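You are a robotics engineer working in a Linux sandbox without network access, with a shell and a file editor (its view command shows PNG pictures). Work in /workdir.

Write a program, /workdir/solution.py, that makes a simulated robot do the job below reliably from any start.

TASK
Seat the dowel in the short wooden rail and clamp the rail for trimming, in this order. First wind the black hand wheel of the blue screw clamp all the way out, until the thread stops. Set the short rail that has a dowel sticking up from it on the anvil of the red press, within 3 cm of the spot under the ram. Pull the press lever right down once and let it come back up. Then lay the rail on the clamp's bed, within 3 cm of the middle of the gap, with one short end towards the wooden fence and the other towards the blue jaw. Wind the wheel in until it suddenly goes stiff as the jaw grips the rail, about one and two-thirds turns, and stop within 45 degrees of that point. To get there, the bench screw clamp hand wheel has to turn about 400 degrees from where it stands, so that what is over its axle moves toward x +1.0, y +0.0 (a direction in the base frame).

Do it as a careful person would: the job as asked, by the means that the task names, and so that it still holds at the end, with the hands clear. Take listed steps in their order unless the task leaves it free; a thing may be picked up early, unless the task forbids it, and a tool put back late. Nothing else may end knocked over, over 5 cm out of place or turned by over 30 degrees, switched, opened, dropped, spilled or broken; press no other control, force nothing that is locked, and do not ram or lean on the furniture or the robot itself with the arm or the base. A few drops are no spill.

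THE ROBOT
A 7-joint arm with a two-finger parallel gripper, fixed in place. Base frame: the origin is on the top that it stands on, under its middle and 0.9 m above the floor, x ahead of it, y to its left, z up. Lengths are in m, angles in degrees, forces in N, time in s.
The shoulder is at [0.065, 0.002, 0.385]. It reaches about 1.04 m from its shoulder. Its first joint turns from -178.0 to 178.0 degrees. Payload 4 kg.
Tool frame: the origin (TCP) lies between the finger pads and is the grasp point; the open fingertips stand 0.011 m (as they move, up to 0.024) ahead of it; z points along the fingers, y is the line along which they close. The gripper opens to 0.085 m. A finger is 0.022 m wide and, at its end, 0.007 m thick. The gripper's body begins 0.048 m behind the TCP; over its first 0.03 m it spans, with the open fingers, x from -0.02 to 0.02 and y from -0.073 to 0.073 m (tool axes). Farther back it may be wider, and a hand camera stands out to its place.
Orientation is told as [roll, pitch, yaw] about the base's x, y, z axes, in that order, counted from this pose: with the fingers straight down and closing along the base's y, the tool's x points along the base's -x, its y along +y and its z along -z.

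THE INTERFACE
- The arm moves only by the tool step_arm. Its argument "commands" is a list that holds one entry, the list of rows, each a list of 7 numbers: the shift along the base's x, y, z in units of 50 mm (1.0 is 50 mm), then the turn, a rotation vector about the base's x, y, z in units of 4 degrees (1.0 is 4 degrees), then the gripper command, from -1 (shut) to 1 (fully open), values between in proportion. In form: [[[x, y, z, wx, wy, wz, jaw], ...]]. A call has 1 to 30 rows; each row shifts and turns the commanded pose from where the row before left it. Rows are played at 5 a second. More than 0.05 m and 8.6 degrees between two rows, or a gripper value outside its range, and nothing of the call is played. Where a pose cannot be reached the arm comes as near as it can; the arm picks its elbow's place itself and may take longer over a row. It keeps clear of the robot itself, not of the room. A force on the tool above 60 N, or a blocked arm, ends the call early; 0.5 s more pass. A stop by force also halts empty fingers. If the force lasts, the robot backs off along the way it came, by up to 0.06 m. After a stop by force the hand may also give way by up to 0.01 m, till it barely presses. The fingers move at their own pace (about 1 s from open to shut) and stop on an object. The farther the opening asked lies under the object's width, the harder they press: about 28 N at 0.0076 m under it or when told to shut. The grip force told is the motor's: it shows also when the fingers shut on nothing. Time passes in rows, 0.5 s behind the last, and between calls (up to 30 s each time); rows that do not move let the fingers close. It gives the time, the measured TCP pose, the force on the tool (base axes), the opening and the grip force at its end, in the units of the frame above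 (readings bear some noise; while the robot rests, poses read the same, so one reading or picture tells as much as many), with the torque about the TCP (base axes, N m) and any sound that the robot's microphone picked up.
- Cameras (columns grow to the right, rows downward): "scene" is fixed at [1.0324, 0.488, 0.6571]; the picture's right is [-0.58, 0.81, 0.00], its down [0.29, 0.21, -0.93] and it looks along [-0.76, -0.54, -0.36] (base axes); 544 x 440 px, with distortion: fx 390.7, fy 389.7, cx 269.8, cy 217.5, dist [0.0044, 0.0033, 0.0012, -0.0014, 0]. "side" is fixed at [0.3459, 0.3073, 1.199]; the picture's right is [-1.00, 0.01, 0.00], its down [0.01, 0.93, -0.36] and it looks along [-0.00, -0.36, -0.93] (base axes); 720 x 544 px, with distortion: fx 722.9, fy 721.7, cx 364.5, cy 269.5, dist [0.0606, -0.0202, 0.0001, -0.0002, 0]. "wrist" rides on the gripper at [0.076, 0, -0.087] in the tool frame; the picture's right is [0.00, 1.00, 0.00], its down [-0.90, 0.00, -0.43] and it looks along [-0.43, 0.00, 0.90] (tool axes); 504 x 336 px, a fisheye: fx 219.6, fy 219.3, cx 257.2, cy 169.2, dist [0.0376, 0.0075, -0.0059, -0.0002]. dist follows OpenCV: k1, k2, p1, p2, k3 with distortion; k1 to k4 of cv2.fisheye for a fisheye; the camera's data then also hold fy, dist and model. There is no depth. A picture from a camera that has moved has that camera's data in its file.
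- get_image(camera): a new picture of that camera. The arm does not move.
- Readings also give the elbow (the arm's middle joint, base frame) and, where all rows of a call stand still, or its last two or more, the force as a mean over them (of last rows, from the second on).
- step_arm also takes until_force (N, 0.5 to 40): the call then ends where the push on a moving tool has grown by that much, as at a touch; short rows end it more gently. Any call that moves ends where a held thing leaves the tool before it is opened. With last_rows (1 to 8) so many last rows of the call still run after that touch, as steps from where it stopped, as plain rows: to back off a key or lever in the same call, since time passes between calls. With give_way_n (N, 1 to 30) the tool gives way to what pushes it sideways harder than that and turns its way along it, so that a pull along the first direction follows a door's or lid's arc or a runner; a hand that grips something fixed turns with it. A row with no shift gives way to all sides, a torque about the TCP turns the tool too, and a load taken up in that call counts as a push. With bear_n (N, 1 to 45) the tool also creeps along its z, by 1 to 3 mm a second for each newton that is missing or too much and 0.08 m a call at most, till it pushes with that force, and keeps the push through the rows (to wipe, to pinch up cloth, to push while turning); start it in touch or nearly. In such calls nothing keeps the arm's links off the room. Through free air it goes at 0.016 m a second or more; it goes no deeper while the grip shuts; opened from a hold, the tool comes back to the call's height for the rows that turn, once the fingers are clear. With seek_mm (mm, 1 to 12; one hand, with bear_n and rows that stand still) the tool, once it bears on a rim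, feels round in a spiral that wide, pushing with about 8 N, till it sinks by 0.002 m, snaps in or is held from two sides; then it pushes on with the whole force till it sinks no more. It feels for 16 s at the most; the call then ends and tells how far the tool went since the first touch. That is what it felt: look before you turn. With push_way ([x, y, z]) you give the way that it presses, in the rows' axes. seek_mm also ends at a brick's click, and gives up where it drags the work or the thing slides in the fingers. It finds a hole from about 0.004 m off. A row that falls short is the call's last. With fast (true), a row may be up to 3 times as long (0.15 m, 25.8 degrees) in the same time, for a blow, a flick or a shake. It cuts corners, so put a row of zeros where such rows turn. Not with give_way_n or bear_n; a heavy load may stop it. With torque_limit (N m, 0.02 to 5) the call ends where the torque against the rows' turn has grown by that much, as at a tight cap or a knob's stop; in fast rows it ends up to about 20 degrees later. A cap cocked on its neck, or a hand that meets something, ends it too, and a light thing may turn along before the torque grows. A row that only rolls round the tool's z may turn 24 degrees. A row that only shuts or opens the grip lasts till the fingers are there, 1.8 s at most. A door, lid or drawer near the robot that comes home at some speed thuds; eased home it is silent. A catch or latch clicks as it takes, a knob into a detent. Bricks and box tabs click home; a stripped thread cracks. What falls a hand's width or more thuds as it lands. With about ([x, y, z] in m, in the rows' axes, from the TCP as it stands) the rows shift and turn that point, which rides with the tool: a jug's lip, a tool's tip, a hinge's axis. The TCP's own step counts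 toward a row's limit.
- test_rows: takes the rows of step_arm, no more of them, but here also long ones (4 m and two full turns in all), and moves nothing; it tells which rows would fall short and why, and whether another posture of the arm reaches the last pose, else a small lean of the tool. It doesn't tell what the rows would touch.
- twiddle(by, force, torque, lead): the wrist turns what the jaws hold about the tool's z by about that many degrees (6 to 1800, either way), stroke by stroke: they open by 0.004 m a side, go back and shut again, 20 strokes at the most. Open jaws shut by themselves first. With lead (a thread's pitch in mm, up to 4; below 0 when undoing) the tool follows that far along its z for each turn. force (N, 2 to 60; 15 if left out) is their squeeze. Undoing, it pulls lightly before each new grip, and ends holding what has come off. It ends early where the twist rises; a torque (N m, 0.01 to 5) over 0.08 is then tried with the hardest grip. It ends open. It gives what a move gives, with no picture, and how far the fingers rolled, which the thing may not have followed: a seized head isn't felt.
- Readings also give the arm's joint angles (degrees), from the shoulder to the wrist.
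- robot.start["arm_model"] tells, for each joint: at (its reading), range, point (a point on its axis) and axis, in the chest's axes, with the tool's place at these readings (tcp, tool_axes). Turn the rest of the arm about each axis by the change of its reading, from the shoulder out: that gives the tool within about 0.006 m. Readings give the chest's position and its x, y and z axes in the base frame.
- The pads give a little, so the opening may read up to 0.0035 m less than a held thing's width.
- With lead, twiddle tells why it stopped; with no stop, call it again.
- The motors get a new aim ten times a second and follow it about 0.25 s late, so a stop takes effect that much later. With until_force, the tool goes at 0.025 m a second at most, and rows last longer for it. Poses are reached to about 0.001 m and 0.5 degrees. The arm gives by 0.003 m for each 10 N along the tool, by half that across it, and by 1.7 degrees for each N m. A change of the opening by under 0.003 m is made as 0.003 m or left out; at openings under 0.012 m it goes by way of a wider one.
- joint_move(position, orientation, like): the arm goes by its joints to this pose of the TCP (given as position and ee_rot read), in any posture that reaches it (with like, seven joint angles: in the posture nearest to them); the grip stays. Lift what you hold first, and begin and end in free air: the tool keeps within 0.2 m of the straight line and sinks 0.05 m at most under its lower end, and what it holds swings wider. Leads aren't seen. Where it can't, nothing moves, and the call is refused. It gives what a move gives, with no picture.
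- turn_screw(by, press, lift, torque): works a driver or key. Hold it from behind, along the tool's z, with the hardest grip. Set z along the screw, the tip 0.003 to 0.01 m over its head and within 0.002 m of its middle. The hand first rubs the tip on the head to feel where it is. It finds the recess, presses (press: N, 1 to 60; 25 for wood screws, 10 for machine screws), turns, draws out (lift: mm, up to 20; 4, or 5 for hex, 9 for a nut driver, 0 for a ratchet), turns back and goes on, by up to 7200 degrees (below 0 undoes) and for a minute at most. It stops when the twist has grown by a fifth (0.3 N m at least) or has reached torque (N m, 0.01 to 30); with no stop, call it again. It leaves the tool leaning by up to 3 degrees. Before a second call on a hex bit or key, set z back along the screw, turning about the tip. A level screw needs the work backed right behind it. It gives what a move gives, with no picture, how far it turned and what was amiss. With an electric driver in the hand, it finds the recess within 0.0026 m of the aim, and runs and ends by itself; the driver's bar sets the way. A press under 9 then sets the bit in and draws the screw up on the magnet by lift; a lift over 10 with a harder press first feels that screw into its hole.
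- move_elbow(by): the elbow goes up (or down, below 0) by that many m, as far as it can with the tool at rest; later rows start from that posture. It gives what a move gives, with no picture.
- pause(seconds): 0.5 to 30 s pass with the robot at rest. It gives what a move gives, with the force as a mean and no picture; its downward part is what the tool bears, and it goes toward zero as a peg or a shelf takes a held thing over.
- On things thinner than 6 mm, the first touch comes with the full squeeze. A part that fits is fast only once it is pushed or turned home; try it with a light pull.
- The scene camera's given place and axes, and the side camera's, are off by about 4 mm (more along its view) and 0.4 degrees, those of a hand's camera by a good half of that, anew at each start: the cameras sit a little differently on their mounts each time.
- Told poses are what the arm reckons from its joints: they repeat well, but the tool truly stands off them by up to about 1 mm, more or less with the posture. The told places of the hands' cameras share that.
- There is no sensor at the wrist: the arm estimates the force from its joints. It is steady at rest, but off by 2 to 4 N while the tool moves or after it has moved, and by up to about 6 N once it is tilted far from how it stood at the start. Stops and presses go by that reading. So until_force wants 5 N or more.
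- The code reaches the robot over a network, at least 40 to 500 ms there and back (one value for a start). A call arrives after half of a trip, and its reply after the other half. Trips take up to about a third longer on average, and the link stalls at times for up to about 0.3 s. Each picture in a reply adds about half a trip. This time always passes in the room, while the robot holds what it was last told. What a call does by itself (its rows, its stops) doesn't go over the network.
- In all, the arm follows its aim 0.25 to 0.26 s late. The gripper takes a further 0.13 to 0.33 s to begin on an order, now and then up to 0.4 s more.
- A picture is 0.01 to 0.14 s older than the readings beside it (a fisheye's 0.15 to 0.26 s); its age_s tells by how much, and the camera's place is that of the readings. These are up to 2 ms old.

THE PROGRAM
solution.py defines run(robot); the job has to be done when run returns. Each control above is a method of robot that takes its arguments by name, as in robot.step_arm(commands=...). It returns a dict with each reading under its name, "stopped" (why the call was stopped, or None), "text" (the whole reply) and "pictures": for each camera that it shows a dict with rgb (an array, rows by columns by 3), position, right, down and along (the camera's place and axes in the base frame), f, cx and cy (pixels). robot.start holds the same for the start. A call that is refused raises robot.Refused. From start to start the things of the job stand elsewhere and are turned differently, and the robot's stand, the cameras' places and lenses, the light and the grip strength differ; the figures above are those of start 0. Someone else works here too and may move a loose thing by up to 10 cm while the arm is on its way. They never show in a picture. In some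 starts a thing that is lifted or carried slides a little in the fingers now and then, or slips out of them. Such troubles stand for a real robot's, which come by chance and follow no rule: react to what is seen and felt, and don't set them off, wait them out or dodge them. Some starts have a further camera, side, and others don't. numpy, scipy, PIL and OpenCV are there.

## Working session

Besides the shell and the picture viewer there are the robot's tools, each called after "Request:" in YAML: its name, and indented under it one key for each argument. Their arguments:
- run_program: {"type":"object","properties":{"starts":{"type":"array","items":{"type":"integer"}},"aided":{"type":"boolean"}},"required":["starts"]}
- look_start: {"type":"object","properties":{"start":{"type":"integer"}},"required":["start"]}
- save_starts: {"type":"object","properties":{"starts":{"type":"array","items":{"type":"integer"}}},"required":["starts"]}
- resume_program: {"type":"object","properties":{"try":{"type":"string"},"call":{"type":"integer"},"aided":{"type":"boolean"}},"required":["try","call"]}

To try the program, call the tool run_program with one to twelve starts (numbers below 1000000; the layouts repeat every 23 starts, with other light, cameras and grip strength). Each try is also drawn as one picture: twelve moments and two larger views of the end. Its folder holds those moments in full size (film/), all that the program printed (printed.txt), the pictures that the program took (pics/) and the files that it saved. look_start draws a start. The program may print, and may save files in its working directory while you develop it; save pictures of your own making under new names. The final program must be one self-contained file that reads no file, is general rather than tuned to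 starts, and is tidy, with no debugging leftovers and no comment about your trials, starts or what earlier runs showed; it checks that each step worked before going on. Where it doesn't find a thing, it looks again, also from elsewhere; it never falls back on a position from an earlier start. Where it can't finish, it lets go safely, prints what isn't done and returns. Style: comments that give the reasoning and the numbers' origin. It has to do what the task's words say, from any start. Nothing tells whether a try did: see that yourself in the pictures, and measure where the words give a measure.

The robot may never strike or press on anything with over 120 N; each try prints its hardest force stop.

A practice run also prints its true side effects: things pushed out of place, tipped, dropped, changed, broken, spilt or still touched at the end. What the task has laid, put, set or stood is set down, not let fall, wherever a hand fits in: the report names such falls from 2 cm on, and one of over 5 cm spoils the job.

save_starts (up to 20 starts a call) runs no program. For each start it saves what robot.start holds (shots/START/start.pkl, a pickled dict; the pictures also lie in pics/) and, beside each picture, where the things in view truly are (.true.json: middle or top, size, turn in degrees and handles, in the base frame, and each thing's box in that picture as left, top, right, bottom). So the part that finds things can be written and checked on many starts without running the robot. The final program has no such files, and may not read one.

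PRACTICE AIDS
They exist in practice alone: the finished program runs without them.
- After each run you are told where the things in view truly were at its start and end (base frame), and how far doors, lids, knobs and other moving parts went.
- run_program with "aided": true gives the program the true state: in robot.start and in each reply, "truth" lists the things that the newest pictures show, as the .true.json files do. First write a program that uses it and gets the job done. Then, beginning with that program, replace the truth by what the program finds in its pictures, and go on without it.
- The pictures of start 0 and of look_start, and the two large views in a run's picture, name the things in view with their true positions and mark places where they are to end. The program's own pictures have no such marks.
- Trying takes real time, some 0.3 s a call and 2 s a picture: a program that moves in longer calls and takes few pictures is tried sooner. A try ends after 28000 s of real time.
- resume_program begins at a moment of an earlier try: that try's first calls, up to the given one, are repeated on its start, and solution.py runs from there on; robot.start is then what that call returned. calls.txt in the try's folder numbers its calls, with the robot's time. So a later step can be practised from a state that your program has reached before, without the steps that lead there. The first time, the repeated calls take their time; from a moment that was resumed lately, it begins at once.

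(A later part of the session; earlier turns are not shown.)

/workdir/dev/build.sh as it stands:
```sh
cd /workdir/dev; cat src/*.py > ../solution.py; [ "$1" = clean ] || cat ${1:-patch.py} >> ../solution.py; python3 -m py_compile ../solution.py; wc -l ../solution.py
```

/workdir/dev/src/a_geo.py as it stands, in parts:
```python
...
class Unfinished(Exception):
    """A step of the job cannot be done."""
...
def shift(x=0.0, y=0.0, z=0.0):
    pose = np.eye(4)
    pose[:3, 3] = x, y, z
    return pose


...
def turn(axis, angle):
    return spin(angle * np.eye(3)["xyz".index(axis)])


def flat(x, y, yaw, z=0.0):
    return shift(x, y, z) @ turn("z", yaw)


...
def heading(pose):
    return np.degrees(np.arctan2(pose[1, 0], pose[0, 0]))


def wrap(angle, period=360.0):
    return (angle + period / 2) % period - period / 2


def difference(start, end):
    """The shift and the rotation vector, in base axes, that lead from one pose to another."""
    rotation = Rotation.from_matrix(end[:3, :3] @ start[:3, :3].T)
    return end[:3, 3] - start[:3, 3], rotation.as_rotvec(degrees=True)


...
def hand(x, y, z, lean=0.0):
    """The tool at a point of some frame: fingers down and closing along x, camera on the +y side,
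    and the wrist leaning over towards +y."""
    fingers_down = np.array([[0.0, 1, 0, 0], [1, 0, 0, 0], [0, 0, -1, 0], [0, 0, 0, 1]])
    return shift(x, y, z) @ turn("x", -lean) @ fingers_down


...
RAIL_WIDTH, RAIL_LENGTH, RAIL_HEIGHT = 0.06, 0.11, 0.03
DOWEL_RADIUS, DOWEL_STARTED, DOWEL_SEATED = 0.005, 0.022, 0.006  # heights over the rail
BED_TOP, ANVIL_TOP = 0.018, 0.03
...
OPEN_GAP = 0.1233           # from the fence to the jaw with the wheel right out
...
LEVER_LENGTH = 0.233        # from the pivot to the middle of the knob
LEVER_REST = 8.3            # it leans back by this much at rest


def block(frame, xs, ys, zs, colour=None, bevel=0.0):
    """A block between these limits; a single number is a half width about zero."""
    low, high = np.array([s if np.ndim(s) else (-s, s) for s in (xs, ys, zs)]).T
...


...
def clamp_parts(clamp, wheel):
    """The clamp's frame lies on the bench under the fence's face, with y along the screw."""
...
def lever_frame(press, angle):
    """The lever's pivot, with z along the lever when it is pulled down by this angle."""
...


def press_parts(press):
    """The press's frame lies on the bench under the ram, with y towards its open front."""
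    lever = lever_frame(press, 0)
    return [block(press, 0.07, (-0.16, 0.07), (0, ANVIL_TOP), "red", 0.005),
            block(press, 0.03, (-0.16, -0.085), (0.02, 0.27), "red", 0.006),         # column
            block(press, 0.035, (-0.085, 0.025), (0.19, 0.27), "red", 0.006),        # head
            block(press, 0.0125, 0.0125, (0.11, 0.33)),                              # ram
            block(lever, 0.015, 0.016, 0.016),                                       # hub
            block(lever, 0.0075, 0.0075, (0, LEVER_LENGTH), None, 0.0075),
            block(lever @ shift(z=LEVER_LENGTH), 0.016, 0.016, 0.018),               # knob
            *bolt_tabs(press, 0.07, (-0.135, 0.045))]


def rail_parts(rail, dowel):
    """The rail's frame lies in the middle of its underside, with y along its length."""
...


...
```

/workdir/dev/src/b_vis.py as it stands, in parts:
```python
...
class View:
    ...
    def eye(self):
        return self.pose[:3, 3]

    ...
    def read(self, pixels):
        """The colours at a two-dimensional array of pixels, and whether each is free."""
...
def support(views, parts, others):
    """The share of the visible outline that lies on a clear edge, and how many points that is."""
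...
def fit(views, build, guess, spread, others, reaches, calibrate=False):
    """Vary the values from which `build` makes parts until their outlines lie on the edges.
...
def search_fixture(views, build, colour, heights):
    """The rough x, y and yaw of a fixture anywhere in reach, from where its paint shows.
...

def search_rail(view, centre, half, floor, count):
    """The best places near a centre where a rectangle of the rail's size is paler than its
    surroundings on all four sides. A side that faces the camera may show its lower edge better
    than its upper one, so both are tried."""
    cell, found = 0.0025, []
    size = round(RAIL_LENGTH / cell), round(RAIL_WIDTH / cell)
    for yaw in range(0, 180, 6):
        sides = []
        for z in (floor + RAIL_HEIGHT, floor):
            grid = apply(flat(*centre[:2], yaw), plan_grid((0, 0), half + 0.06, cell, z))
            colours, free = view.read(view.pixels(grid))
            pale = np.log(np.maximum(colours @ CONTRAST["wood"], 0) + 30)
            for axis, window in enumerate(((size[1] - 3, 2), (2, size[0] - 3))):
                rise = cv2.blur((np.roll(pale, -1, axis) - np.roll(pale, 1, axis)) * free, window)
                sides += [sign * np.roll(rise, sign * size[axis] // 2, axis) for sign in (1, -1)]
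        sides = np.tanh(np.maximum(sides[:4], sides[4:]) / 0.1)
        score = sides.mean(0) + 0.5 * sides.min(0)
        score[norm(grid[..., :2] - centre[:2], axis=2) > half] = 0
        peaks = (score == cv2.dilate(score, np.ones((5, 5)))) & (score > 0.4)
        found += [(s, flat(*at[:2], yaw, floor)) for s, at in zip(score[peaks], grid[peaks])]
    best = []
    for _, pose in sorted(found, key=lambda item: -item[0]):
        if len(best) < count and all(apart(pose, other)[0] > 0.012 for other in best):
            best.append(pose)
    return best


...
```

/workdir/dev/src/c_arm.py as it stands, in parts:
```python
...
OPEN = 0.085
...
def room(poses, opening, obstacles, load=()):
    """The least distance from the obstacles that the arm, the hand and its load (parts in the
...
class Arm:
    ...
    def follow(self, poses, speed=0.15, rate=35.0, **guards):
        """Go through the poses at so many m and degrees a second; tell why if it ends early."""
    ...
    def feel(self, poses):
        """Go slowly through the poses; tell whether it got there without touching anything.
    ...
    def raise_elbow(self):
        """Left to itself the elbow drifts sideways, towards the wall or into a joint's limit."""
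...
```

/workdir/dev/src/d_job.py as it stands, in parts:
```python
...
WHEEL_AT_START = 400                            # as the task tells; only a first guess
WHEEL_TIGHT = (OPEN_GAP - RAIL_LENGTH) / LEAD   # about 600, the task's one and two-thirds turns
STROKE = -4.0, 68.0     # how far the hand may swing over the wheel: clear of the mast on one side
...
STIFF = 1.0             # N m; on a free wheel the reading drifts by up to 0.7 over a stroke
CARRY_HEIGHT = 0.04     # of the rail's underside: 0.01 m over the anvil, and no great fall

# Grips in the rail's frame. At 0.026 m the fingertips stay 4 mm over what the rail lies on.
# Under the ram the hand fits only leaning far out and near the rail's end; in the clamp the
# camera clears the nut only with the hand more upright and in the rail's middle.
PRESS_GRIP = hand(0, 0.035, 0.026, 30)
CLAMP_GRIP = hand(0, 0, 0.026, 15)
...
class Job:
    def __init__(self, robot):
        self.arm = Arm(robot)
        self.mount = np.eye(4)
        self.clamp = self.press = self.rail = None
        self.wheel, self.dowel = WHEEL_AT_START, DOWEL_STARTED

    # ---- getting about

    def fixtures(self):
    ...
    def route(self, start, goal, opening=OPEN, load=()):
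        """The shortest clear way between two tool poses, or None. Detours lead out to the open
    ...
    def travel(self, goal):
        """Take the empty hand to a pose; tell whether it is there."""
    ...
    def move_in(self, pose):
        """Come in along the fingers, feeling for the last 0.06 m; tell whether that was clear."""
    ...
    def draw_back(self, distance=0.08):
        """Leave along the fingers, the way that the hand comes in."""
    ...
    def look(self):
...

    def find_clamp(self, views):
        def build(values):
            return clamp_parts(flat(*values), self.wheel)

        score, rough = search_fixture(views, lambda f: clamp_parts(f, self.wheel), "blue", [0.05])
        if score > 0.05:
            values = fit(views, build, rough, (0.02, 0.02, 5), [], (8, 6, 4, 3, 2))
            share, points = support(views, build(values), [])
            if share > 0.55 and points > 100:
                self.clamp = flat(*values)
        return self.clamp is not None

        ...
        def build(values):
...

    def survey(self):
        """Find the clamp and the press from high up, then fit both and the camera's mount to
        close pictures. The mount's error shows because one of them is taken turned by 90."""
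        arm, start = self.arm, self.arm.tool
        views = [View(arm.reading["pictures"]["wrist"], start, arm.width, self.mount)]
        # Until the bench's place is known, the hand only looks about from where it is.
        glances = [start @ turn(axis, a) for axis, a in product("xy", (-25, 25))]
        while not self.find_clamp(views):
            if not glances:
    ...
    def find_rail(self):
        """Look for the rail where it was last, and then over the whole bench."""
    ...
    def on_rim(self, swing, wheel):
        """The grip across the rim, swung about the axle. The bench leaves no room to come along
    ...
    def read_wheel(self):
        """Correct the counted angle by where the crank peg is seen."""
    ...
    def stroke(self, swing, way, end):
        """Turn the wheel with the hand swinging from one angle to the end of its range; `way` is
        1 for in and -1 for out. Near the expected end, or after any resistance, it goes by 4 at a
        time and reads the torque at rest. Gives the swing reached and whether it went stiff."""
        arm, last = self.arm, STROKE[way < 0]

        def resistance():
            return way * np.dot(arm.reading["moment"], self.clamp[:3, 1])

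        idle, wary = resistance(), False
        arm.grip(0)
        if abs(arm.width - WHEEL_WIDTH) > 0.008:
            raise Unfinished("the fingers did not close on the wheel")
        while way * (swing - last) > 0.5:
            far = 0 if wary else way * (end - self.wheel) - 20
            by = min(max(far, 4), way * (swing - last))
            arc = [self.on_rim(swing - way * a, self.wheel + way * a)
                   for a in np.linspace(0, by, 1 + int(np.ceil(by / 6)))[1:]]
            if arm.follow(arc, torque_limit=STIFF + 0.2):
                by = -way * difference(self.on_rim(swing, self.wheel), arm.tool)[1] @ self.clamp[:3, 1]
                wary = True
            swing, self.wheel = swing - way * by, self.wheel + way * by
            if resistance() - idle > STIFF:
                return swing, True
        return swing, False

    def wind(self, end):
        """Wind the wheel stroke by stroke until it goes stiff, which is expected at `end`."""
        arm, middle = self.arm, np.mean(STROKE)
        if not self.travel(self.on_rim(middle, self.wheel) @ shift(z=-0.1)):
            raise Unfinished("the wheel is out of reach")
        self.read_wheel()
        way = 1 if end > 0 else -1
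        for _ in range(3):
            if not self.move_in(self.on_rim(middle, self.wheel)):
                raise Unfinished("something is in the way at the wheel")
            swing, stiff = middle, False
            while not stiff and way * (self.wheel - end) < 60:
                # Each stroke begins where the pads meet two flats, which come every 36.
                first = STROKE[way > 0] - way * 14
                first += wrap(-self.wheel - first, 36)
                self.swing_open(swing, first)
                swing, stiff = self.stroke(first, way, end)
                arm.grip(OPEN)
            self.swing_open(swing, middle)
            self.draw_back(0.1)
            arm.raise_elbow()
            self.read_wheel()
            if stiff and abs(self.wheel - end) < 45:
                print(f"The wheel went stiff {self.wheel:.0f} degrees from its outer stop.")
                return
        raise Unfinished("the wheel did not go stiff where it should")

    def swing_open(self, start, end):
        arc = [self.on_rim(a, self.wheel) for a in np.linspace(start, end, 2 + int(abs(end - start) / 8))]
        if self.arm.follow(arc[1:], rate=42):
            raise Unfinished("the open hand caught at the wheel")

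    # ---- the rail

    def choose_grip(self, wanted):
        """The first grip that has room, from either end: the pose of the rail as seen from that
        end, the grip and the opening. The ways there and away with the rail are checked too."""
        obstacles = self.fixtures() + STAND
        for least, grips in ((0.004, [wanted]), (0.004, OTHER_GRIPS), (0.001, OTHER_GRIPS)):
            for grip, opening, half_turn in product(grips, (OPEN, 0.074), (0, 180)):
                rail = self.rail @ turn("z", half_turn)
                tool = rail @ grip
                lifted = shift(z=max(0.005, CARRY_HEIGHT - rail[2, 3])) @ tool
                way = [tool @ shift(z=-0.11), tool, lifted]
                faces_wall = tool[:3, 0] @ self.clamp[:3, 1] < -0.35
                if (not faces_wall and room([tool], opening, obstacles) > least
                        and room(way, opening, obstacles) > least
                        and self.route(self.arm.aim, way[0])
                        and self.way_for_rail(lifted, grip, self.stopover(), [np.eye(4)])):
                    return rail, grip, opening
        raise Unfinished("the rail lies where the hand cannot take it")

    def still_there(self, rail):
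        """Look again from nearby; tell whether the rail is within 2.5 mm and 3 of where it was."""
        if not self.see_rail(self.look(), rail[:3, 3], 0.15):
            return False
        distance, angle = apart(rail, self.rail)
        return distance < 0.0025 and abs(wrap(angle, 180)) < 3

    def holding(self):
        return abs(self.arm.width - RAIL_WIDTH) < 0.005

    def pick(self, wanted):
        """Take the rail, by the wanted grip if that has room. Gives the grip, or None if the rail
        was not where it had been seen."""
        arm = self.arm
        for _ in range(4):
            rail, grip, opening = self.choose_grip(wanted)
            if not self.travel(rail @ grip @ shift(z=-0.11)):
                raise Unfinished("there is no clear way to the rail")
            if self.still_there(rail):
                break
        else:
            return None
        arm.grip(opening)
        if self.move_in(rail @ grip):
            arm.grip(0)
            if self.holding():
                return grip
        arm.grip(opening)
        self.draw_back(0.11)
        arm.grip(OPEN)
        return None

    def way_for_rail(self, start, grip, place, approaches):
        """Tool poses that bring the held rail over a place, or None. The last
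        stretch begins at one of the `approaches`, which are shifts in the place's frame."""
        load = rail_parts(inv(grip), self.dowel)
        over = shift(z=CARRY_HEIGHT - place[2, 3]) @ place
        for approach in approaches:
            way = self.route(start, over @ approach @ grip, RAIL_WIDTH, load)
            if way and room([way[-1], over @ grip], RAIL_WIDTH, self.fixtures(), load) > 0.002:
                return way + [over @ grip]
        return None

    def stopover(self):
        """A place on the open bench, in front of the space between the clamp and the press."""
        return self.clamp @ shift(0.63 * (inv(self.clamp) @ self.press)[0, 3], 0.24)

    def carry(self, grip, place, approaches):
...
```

View /workdir/dev/z.png

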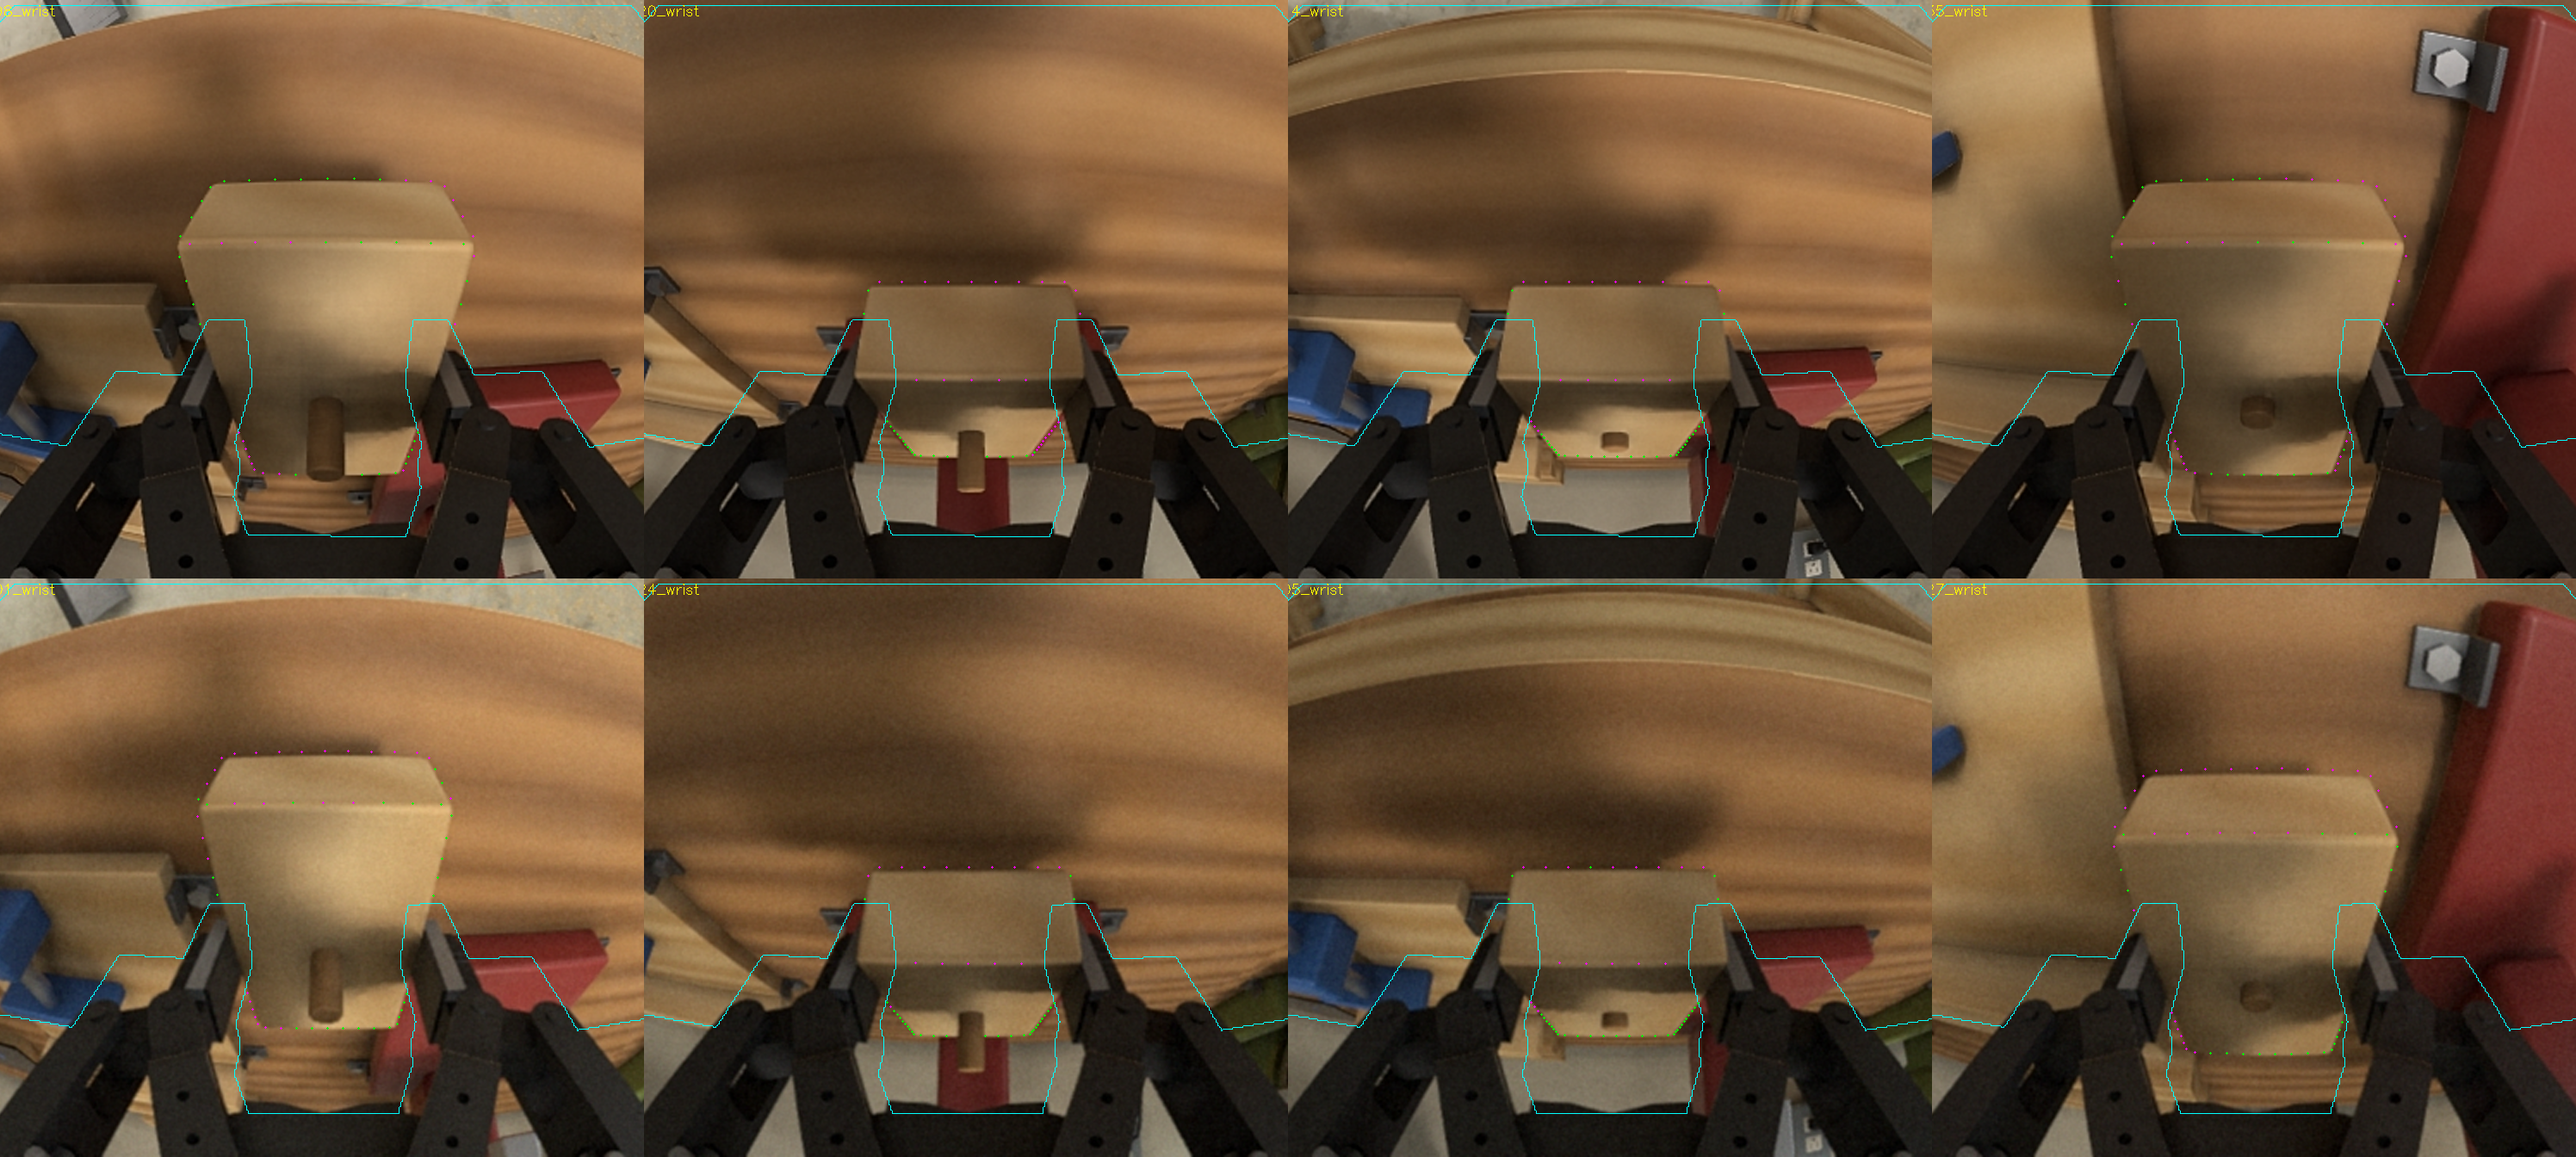

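```bash
cd /workdir/dev && cp -r src src_009 && python3 - <<'E'
import re
p='src/a_geo.py'; s=open(p).read()
s=s.replace("""LEVER_REST = 8.3            # it leans back by this much at rest
""","""LEVER_REST = 7.0            # it leans back by this much at rest
KNOB_WIDTH = 0.032
""")
s=s.replace("block(lever @ shift(z=LEVER_LENGTH), 0.016, 0.016, 0.018),               # knob","block(lever @ shift(z=LEVER_LENGTH), KNOB_WIDTH / 2, KNOB_WIDTH / 2, 0.018),")
open(p,'w').write(s)

p='src/b_vis.py'; s=open(p).read()
s=s.replace('''def search_rail(view''','''def find_fixture_in(views, build, colour, heights):
    """A fixture's pose, or None unless a good half of its outline lies on edges."""
    score, rough = search_fixture(views, build, colour, heights)
    if score < 0.05:
        return None
    pose = flat(*fit(views, lambda v: build(flat(*v)), rough, (0.02, 0.02, 5), [], (8, 6, 4, 3, 2)))
    share, points = support(views, build(pose), [])
    return pose if share > 0.52 and points > 100 else None


def search_rail(view''')
open(p,'w').write(s)

p='src/d_job.py'; s=open(p).read()
a=s.index("    def find_clamp(self"); b=s.index("    def survey(self")
s=s[:a]+'''    def find_clamp(self, views):
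        self.clamp = find_fixture_in(views, lambda f: clamp_parts(f, self.wheel), "blue", [0.05])
        return self.clamp is not None

    def find_press(self, views):
        self.press = find_fixture_in(views, press_parts, "red", [0.025, 0.12, 0.23])
        return self.press is not None

'''+s[b:]
s=s.replace('''        self.wheel, self.dowel = WHEEL_AT_START, DOWEL_STARTED
''','''        self.wheel, self.dowel = WHEEL_AT_START, DOWEL_STARTED
        self.grip = None  # the tool's pose in the rail's frame while the rail is held
''')
a=s.index("    def wind(self"); b=s.index("    # ---- the rail")
s=s[:a]+'''    def swing_open(self, start, end):
        swings = np.linspace(start, end, 2 + int(abs(end - start) / 8))[1:]
        if self.arm.follow([self.on_rim(swing, self.wheel) for swing in swings], rate=42):
            raise Unfinished("the open hand caught at the wheel")

    def wind(self, end):
        """Wind the wheel stroke by stroke until it goes stiff; tell whether that was at `end`."""
        arm, middle, way = self.arm, np.mean(STROKE), 1 if end > 0 else -1
        if not self.travel(self.on_rim(middle, self.wheel) @ shift(z=-0.1)):
            raise Unfinished("the wheel is out of reach")
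        self.read_wheel()
        for _ in range(4):
            if not self.move_in(self.on_rim(middle, self.wheel)):
                raise Unfinished("something is in the way at the wheel")
            before, swing, stiff = self.wheel, middle, False
            while not stiff and way * (self.wheel - end) < 60:
                # Each stroke begins where the pads meet two flats, which come every 36.
                first = STROKE[way > 0] - way * 14
                first += wrap(-self.wheel - first, 36)
                self.swing_open(swing, first)
                swing, stiff = self.stroke(first, way, end)
                arm.grip(OPEN)
            self.swing_open(swing, middle)
            self.draw_back(0.1)
            arm.raise_elbow()
            self.read_wheel()
            # The peg is read to about 4. Where the wheel seems stiff well before the end, a
            # fresh grip tells whether it truly is.
            short = way * (end - self.wheel)
            if stiff and (short < 10 or abs(self.wheel - before) < 10) or short < -45:
                return abs(short) < 45
        return False

    def wind_out(self):
        if not self.wind(0):
            raise Unfinished("the wheel did not come to its outer stop")
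        print("The wheel is wound out to its stop.")

'''+s[b:]
a=s.index("    def holding(self")
s=s[:a]+'''    def holding(self):
        return self.grip is not None and abs(self.arm.width - RAIL_WIDTH) < 0.005

    def pick(self, wanted):
        """Take the rail, by the wanted grip if that has room. Tells whether it is in the hand,
        which it is not if it has been moved from where it was seen."""
        arm = self.arm
        for _ in range(4):
            rail, grip, opening = self.choose_grip(wanted)
            if not self.travel(rail @ grip @ shift(z=-0.11)):
                raise Unfinished("there is no clear way to the rail")
            if self.still_there(rail):
                break
        else:
            return False
        arm.grip(opening)
        if self.move_in(rail @ grip):
            arm.grip(0)
            self.grip = grip
        if not self.holding():
            self.let_go()
        return self.holding()

    def way_for_rail(self, start, grip, place, approaches):
        """Tool poses that bring the held rail over a place, or None. The last stretch begins at
        one of the `approaches`, which are shifts in the place's frame."""
        load = rail_parts(inv(grip), self.dowel)
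        over = shift(z=CARRY_HEIGHT - place[2, 3]) @ place
        for approach in approaches:
            way = self.route(start, over @ approach @ grip, RAIL_WIDTH, load)
            if way and room([way[-1], over @ grip], RAIL_WIDTH, self.fixtures(), load) > 0.002:
                return way + [over @ grip]
        return None

    def stopover(self):
        """A place on the open bench, in front of the space between the clamp and the press."""
        return self.clamp @ shift(0.63 * (inv(self.clamp) @ self.press)[0, 3], 0.24)

    def underside(self):
        return (self.arm.aim @ inv(self.grip))[2, 3]

    def carry(self, place, approaches):
        """Bring the held rail low over the bench to a place and set it down; tell whether it got
        there. The last stretch is felt along, and gone back if the rail touches something."""
        arm = self.arm
        arm.follow([shift(z=max(0.0, CARRY_HEIGHT - self.underside())) @ arm.aim], speed=0.06)
        way = self.holding() and self.way_for_rail(arm.aim, self.grip, place, approaches)
        if not way or arm.follow(way[:-1], speed=0.1, rate=25) or not self.holding():
            return False
        self.devlook()
        if not arm.feel(way[-1:]) or not self.holding():
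            if self.holding():
                arm.follow(way[-2:-1], speed=0.05)
            return False
        self.devlook()
        self.lower(place[2, 3])
        return True

    def lower(self, floor):
        """Go down until the rail bears on what is under it, 4 mm past the floor at most. A touch
        that comes early may be the force reading's drift, so it is tried again more firmly."""
        for force in (8, 14):
            down = shift(z=floor - 0.004 - self.underside()) @ self.arm.aim
            self.arm.follow([down], speed=0.015, until_force=force)
            if not self.holding() or self.underside() < floor + 0.003:
                break

    def let_go(self):
        arm = self.arm
        if self.holding():
            self.rail = arm.tool @ inv(self.grip)
        self.grip = None
        arm.grip(OPEN if room([arm.aim], OPEN, self.fixtures()) > 0 else NARROW)
        self.draw_back(0.11)
        arm.grip(OPEN)

    def lies_at(self, place, tolerance):
        """Look for the rail; tell whether it lies at a place, and along it to within 4."""
        self.find_rail()
        off = inv(place) @ self.rail
        return (abs(off[:3, 3]) < tolerance).all() and abs(wrap(heading(off), 180)) < 4

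    def bring_rail(self, place, wanted, approaches, tolerance):
        """Get the rail to a place, in as many goes as it takes. If it cannot be taken by the grip
        that the place needs, or does not get in, it is first put down on the open bench."""
        for _ in range(12):
            if self.lies_at(place, tolerance):
                return
            if self.pick(wanted):
                down = self.grip is wanted and self.carry(place, approaches)
                down = down or self.holding() and self.carry(self.stopover(), [np.eye(4)])
                if not down and self.holding():
                    self.lower(0.0)
                self.let_go()
        raise Unfinished("the rail could not be put in its place")

    # ---- the press

    def on_knob(self, angle):
        """The grip on the knob. The fingers close along the knob's way and turn with the lever,
        so that a pad pushes it squarely; by friction alone it slips at about 20 N."""
        return (lever_frame(self.press, angle) @ shift(z=LEVER_LENGTH) @ turn("y", -30)
                @ turn("z", -90) @ hand(0, 0, 0))

    def lever_state(self):
        """The lever's angle by where the hand is, and how hard the knob pushes back."""
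        _, y, z = (inv(lever_frame(self.press, 0)) @ self.arm.tool)[:3, 3]
        angle = np.degrees(np.arctan2(y, z))
        return angle, -self.arm.force @ lever_frame(self.press, angle)[:3, 1]

    def lead_lever(self, start, end):
        """Go along the knob's arc; tell whether the knob is still in the fingers."""
        angles = np.linspace(start, end, 1 + max(1, int(np.ceil(abs(end - start) / 4))))[1:]
        self.arm.follow([self.on_knob(angle) for angle in angles], speed=0.1)
        return abs(self.arm.width - KNOB_WIDTH) < 0.004

    def pull_lever(self, wary):
        """Pull the lever until it stops on the seated dowel, and lead it back up. Tells whether
        it did stop there. If `wary`, the pull is broken off where the ram should meet the dowel
        and does not, since the rail may have been moved while the hand was away."""
        arm = self.arm
        if not self.travel(self.on_knob(0) @ shift(z=-0.08)):
            raise Unfinished("the lever is out of reach")
        if not self.move_in(self.on_knob(0)):
            raise Unfinished("something is in the way at the lever")
        arm.grip(0)
        aim = LEVER_MEETS - 6
        held, seated = self.lead_lever(0, aim), False
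        angle, idle = self.lever_state()
        while held and not seated:
            by = 6 if angle < LEVER_STOPS - 9 else 2
            held, aim, before = self.lead_lever(aim, aim + by), aim + by, angle
            angle, force = self.lever_state()
            print("lever", aim, angle, force)
            # The hand gives by 1 degree for each 7 N, so at the stop it falls behind its aim.
            seated = held and angle - before < 0.4 * by and abs(angle - LEVER_STOPS) < 3
            missed = wary and LEVER_MEETS + 4 < angle < LEVER_MEETS + 12 and force < idle + 5
            if missed or angle > LEVER_STOPS + 3 or aim > angle + 9:
                break
        if held:
            self.lead_lever(aim, 1)
        arm.grip(OPEN)
        self.draw_back()
        return seated

    # ---- the steps

    def seat_dowel(self):
        """The ram is 0.025 m square, so the whole dowel is under it within 5 mm of its middle."""
        for attempt in range(3):
            self.bring_rail(self.press @ shift(z=ANVIL_TOP), PRESS_GRIP, [shift(y=0.13)],
                            (0.005, 0.005, 0.004))
            print("The rail lies under the ram.")
            if self.pull_lever(wary=attempt == 0):
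                self.dowel = DOWEL_SEATED
                print("The dowel is pressed home and the lever is back up.")
                return
        raise Unfinished("the lever did not come down on the dowel")

    def clamp_rail(self):
        """The rail goes 8 mm off the screw's line, away from the robot: the clamp stands so near
        that the elbow is almost at its limit there."""
        place = self.clamp @ shift(0.008, OPEN_GAP / 2, BED_TOP)
        for attempt in range(2):
            if attempt:
                self.wind_out()
            self.bring_rail(place, CLAMP_GRIP, [shift(x=0.15), shift(x=-0.15)],
                            (0.01, 0.008, 0.004))
            print("The rail lies in the clamp's gap.")
            stiff = self.wind(WHEEL_TIGHT)
            if self.lies_at(place, (0.02, 0.012, 0.005)) and stiff:
                print(f"The rail is clamped; the wheel went stiff after {self.wheel:.0f} degrees.")
                return
        raise Unfinished("the jaw did not grip the rail")

    def give_up(self):
        """Set down what is held, open the hand and take it out of the way."""
        if self.holding():
            self.lower(0.0)
            self.let_go()
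        else:
            self.arm.grip(OPEN)
            self.draw_back()

    def devlook(self):
        self.look()


def run(robot):
    job = Job(robot)
    tasks = [("find the clamp and the press", job.survey),
             ("wind the wheel out", job.wind_out),
             ("seat the dowel in the press", job.seat_dowel),
             ("clamp the rail", job.clamp_rail)]
    for index, (_, task) in enumerate(tasks):
        try:
            task()
        except (Unfinished, robot.Refused) as reason:
            print(f"Stopped: {reason}. Not done:", "; ".join(name for name, _ in tasks[index:]))
            job.give_up()
            return
    print("Done.")
'''
s=s.replace('''CARRY_HEIGHT = 0.04 ''','''LEVER_MEETS, LEVER_STOPS = 50.5, 79.5   # measured: where the ram meets the dowel, and has it home
CARRY_HEIGHT = 0.04 ''')
s=s.replace("product(grips, (OPEN, 0.074), (0, 180))","product(grips, (OPEN, NARROW), (0, 180))")
s=s.replace('''
# Grips in the rail's frame.''','''NARROW = 0.074          # an opening for tight places, with 7 mm to each side of the rail

# Grips in the rail's frame.''')
s=s.replace('''                by = -way * difference(self.on_rim(swing, self.wheel), arm.tool)[1] @ self.clamp[:3, 1]
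                wary = True''','''                rotation = difference(self.on_rim(swing, self.wheel), arm.tool)[1]
                by, wary = -way * rotation @ self.clamp[:3, 1], True''')
open(p,'w').write(s)
E
cat t1.py | head -30; bash build.sh
```

```text
from lib import *
import time
V=[loadview(f'../runs/005_start0/pics/{n:03d}_wrist') for n in (0,4,7,15,30,34)]
t=time.time(); sc,c=search_fixture(V[:2],lambda f:clamp_parts(f,400),'blue',[0.05]); print(sc,c,time.time()-t)
sp,p=search_fixture(V[:2],press_parts,'red',[0.025,0.12,0.23]); print(sp,p,time.time()-t)
build=lambda v:clamp_parts(flat(*v[:3]),v[3])+press_parts(flat(*v[4:7]))
x=fit(V[:2],build,[*c,400,*p],[.02,.02,5,300,.02,.02,5],[],(8,6,4,3,2)); print(x,time.time()-t)
x=fit(V,build,[*x,0,0,0,0,0,0],[.02,.02,5,300,.02,.02,5,.003,.003,.003,.3,.3,.3],[],(6,4,3,2,2),True); print(x,time.time()-t)
P=build(x)
for v in V: print(support([v],P[:15],P[15:]),support([v],P[15:],P[:15]))
for v in V:
    t=time.time(); C=search_rail(v,np.array([.55,-.05]),.3,0,4)
    for r in C:
        y=fit([v],lambda q:rail_parts(flat(*q),.022),[r[0,3],r[1,3],heading(r)],[.01,.01,5],P,(5,3,2))
        print('  ',r[:2,3],heading(r),y,support([v],rail_parts(flat(*y),.022),P))
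    print(time.time()-t)
sheet([draw(v,P+rail_parts(flat(.474,-.128,0),.022)) for v in V],2)
1131 ../solution.py
```

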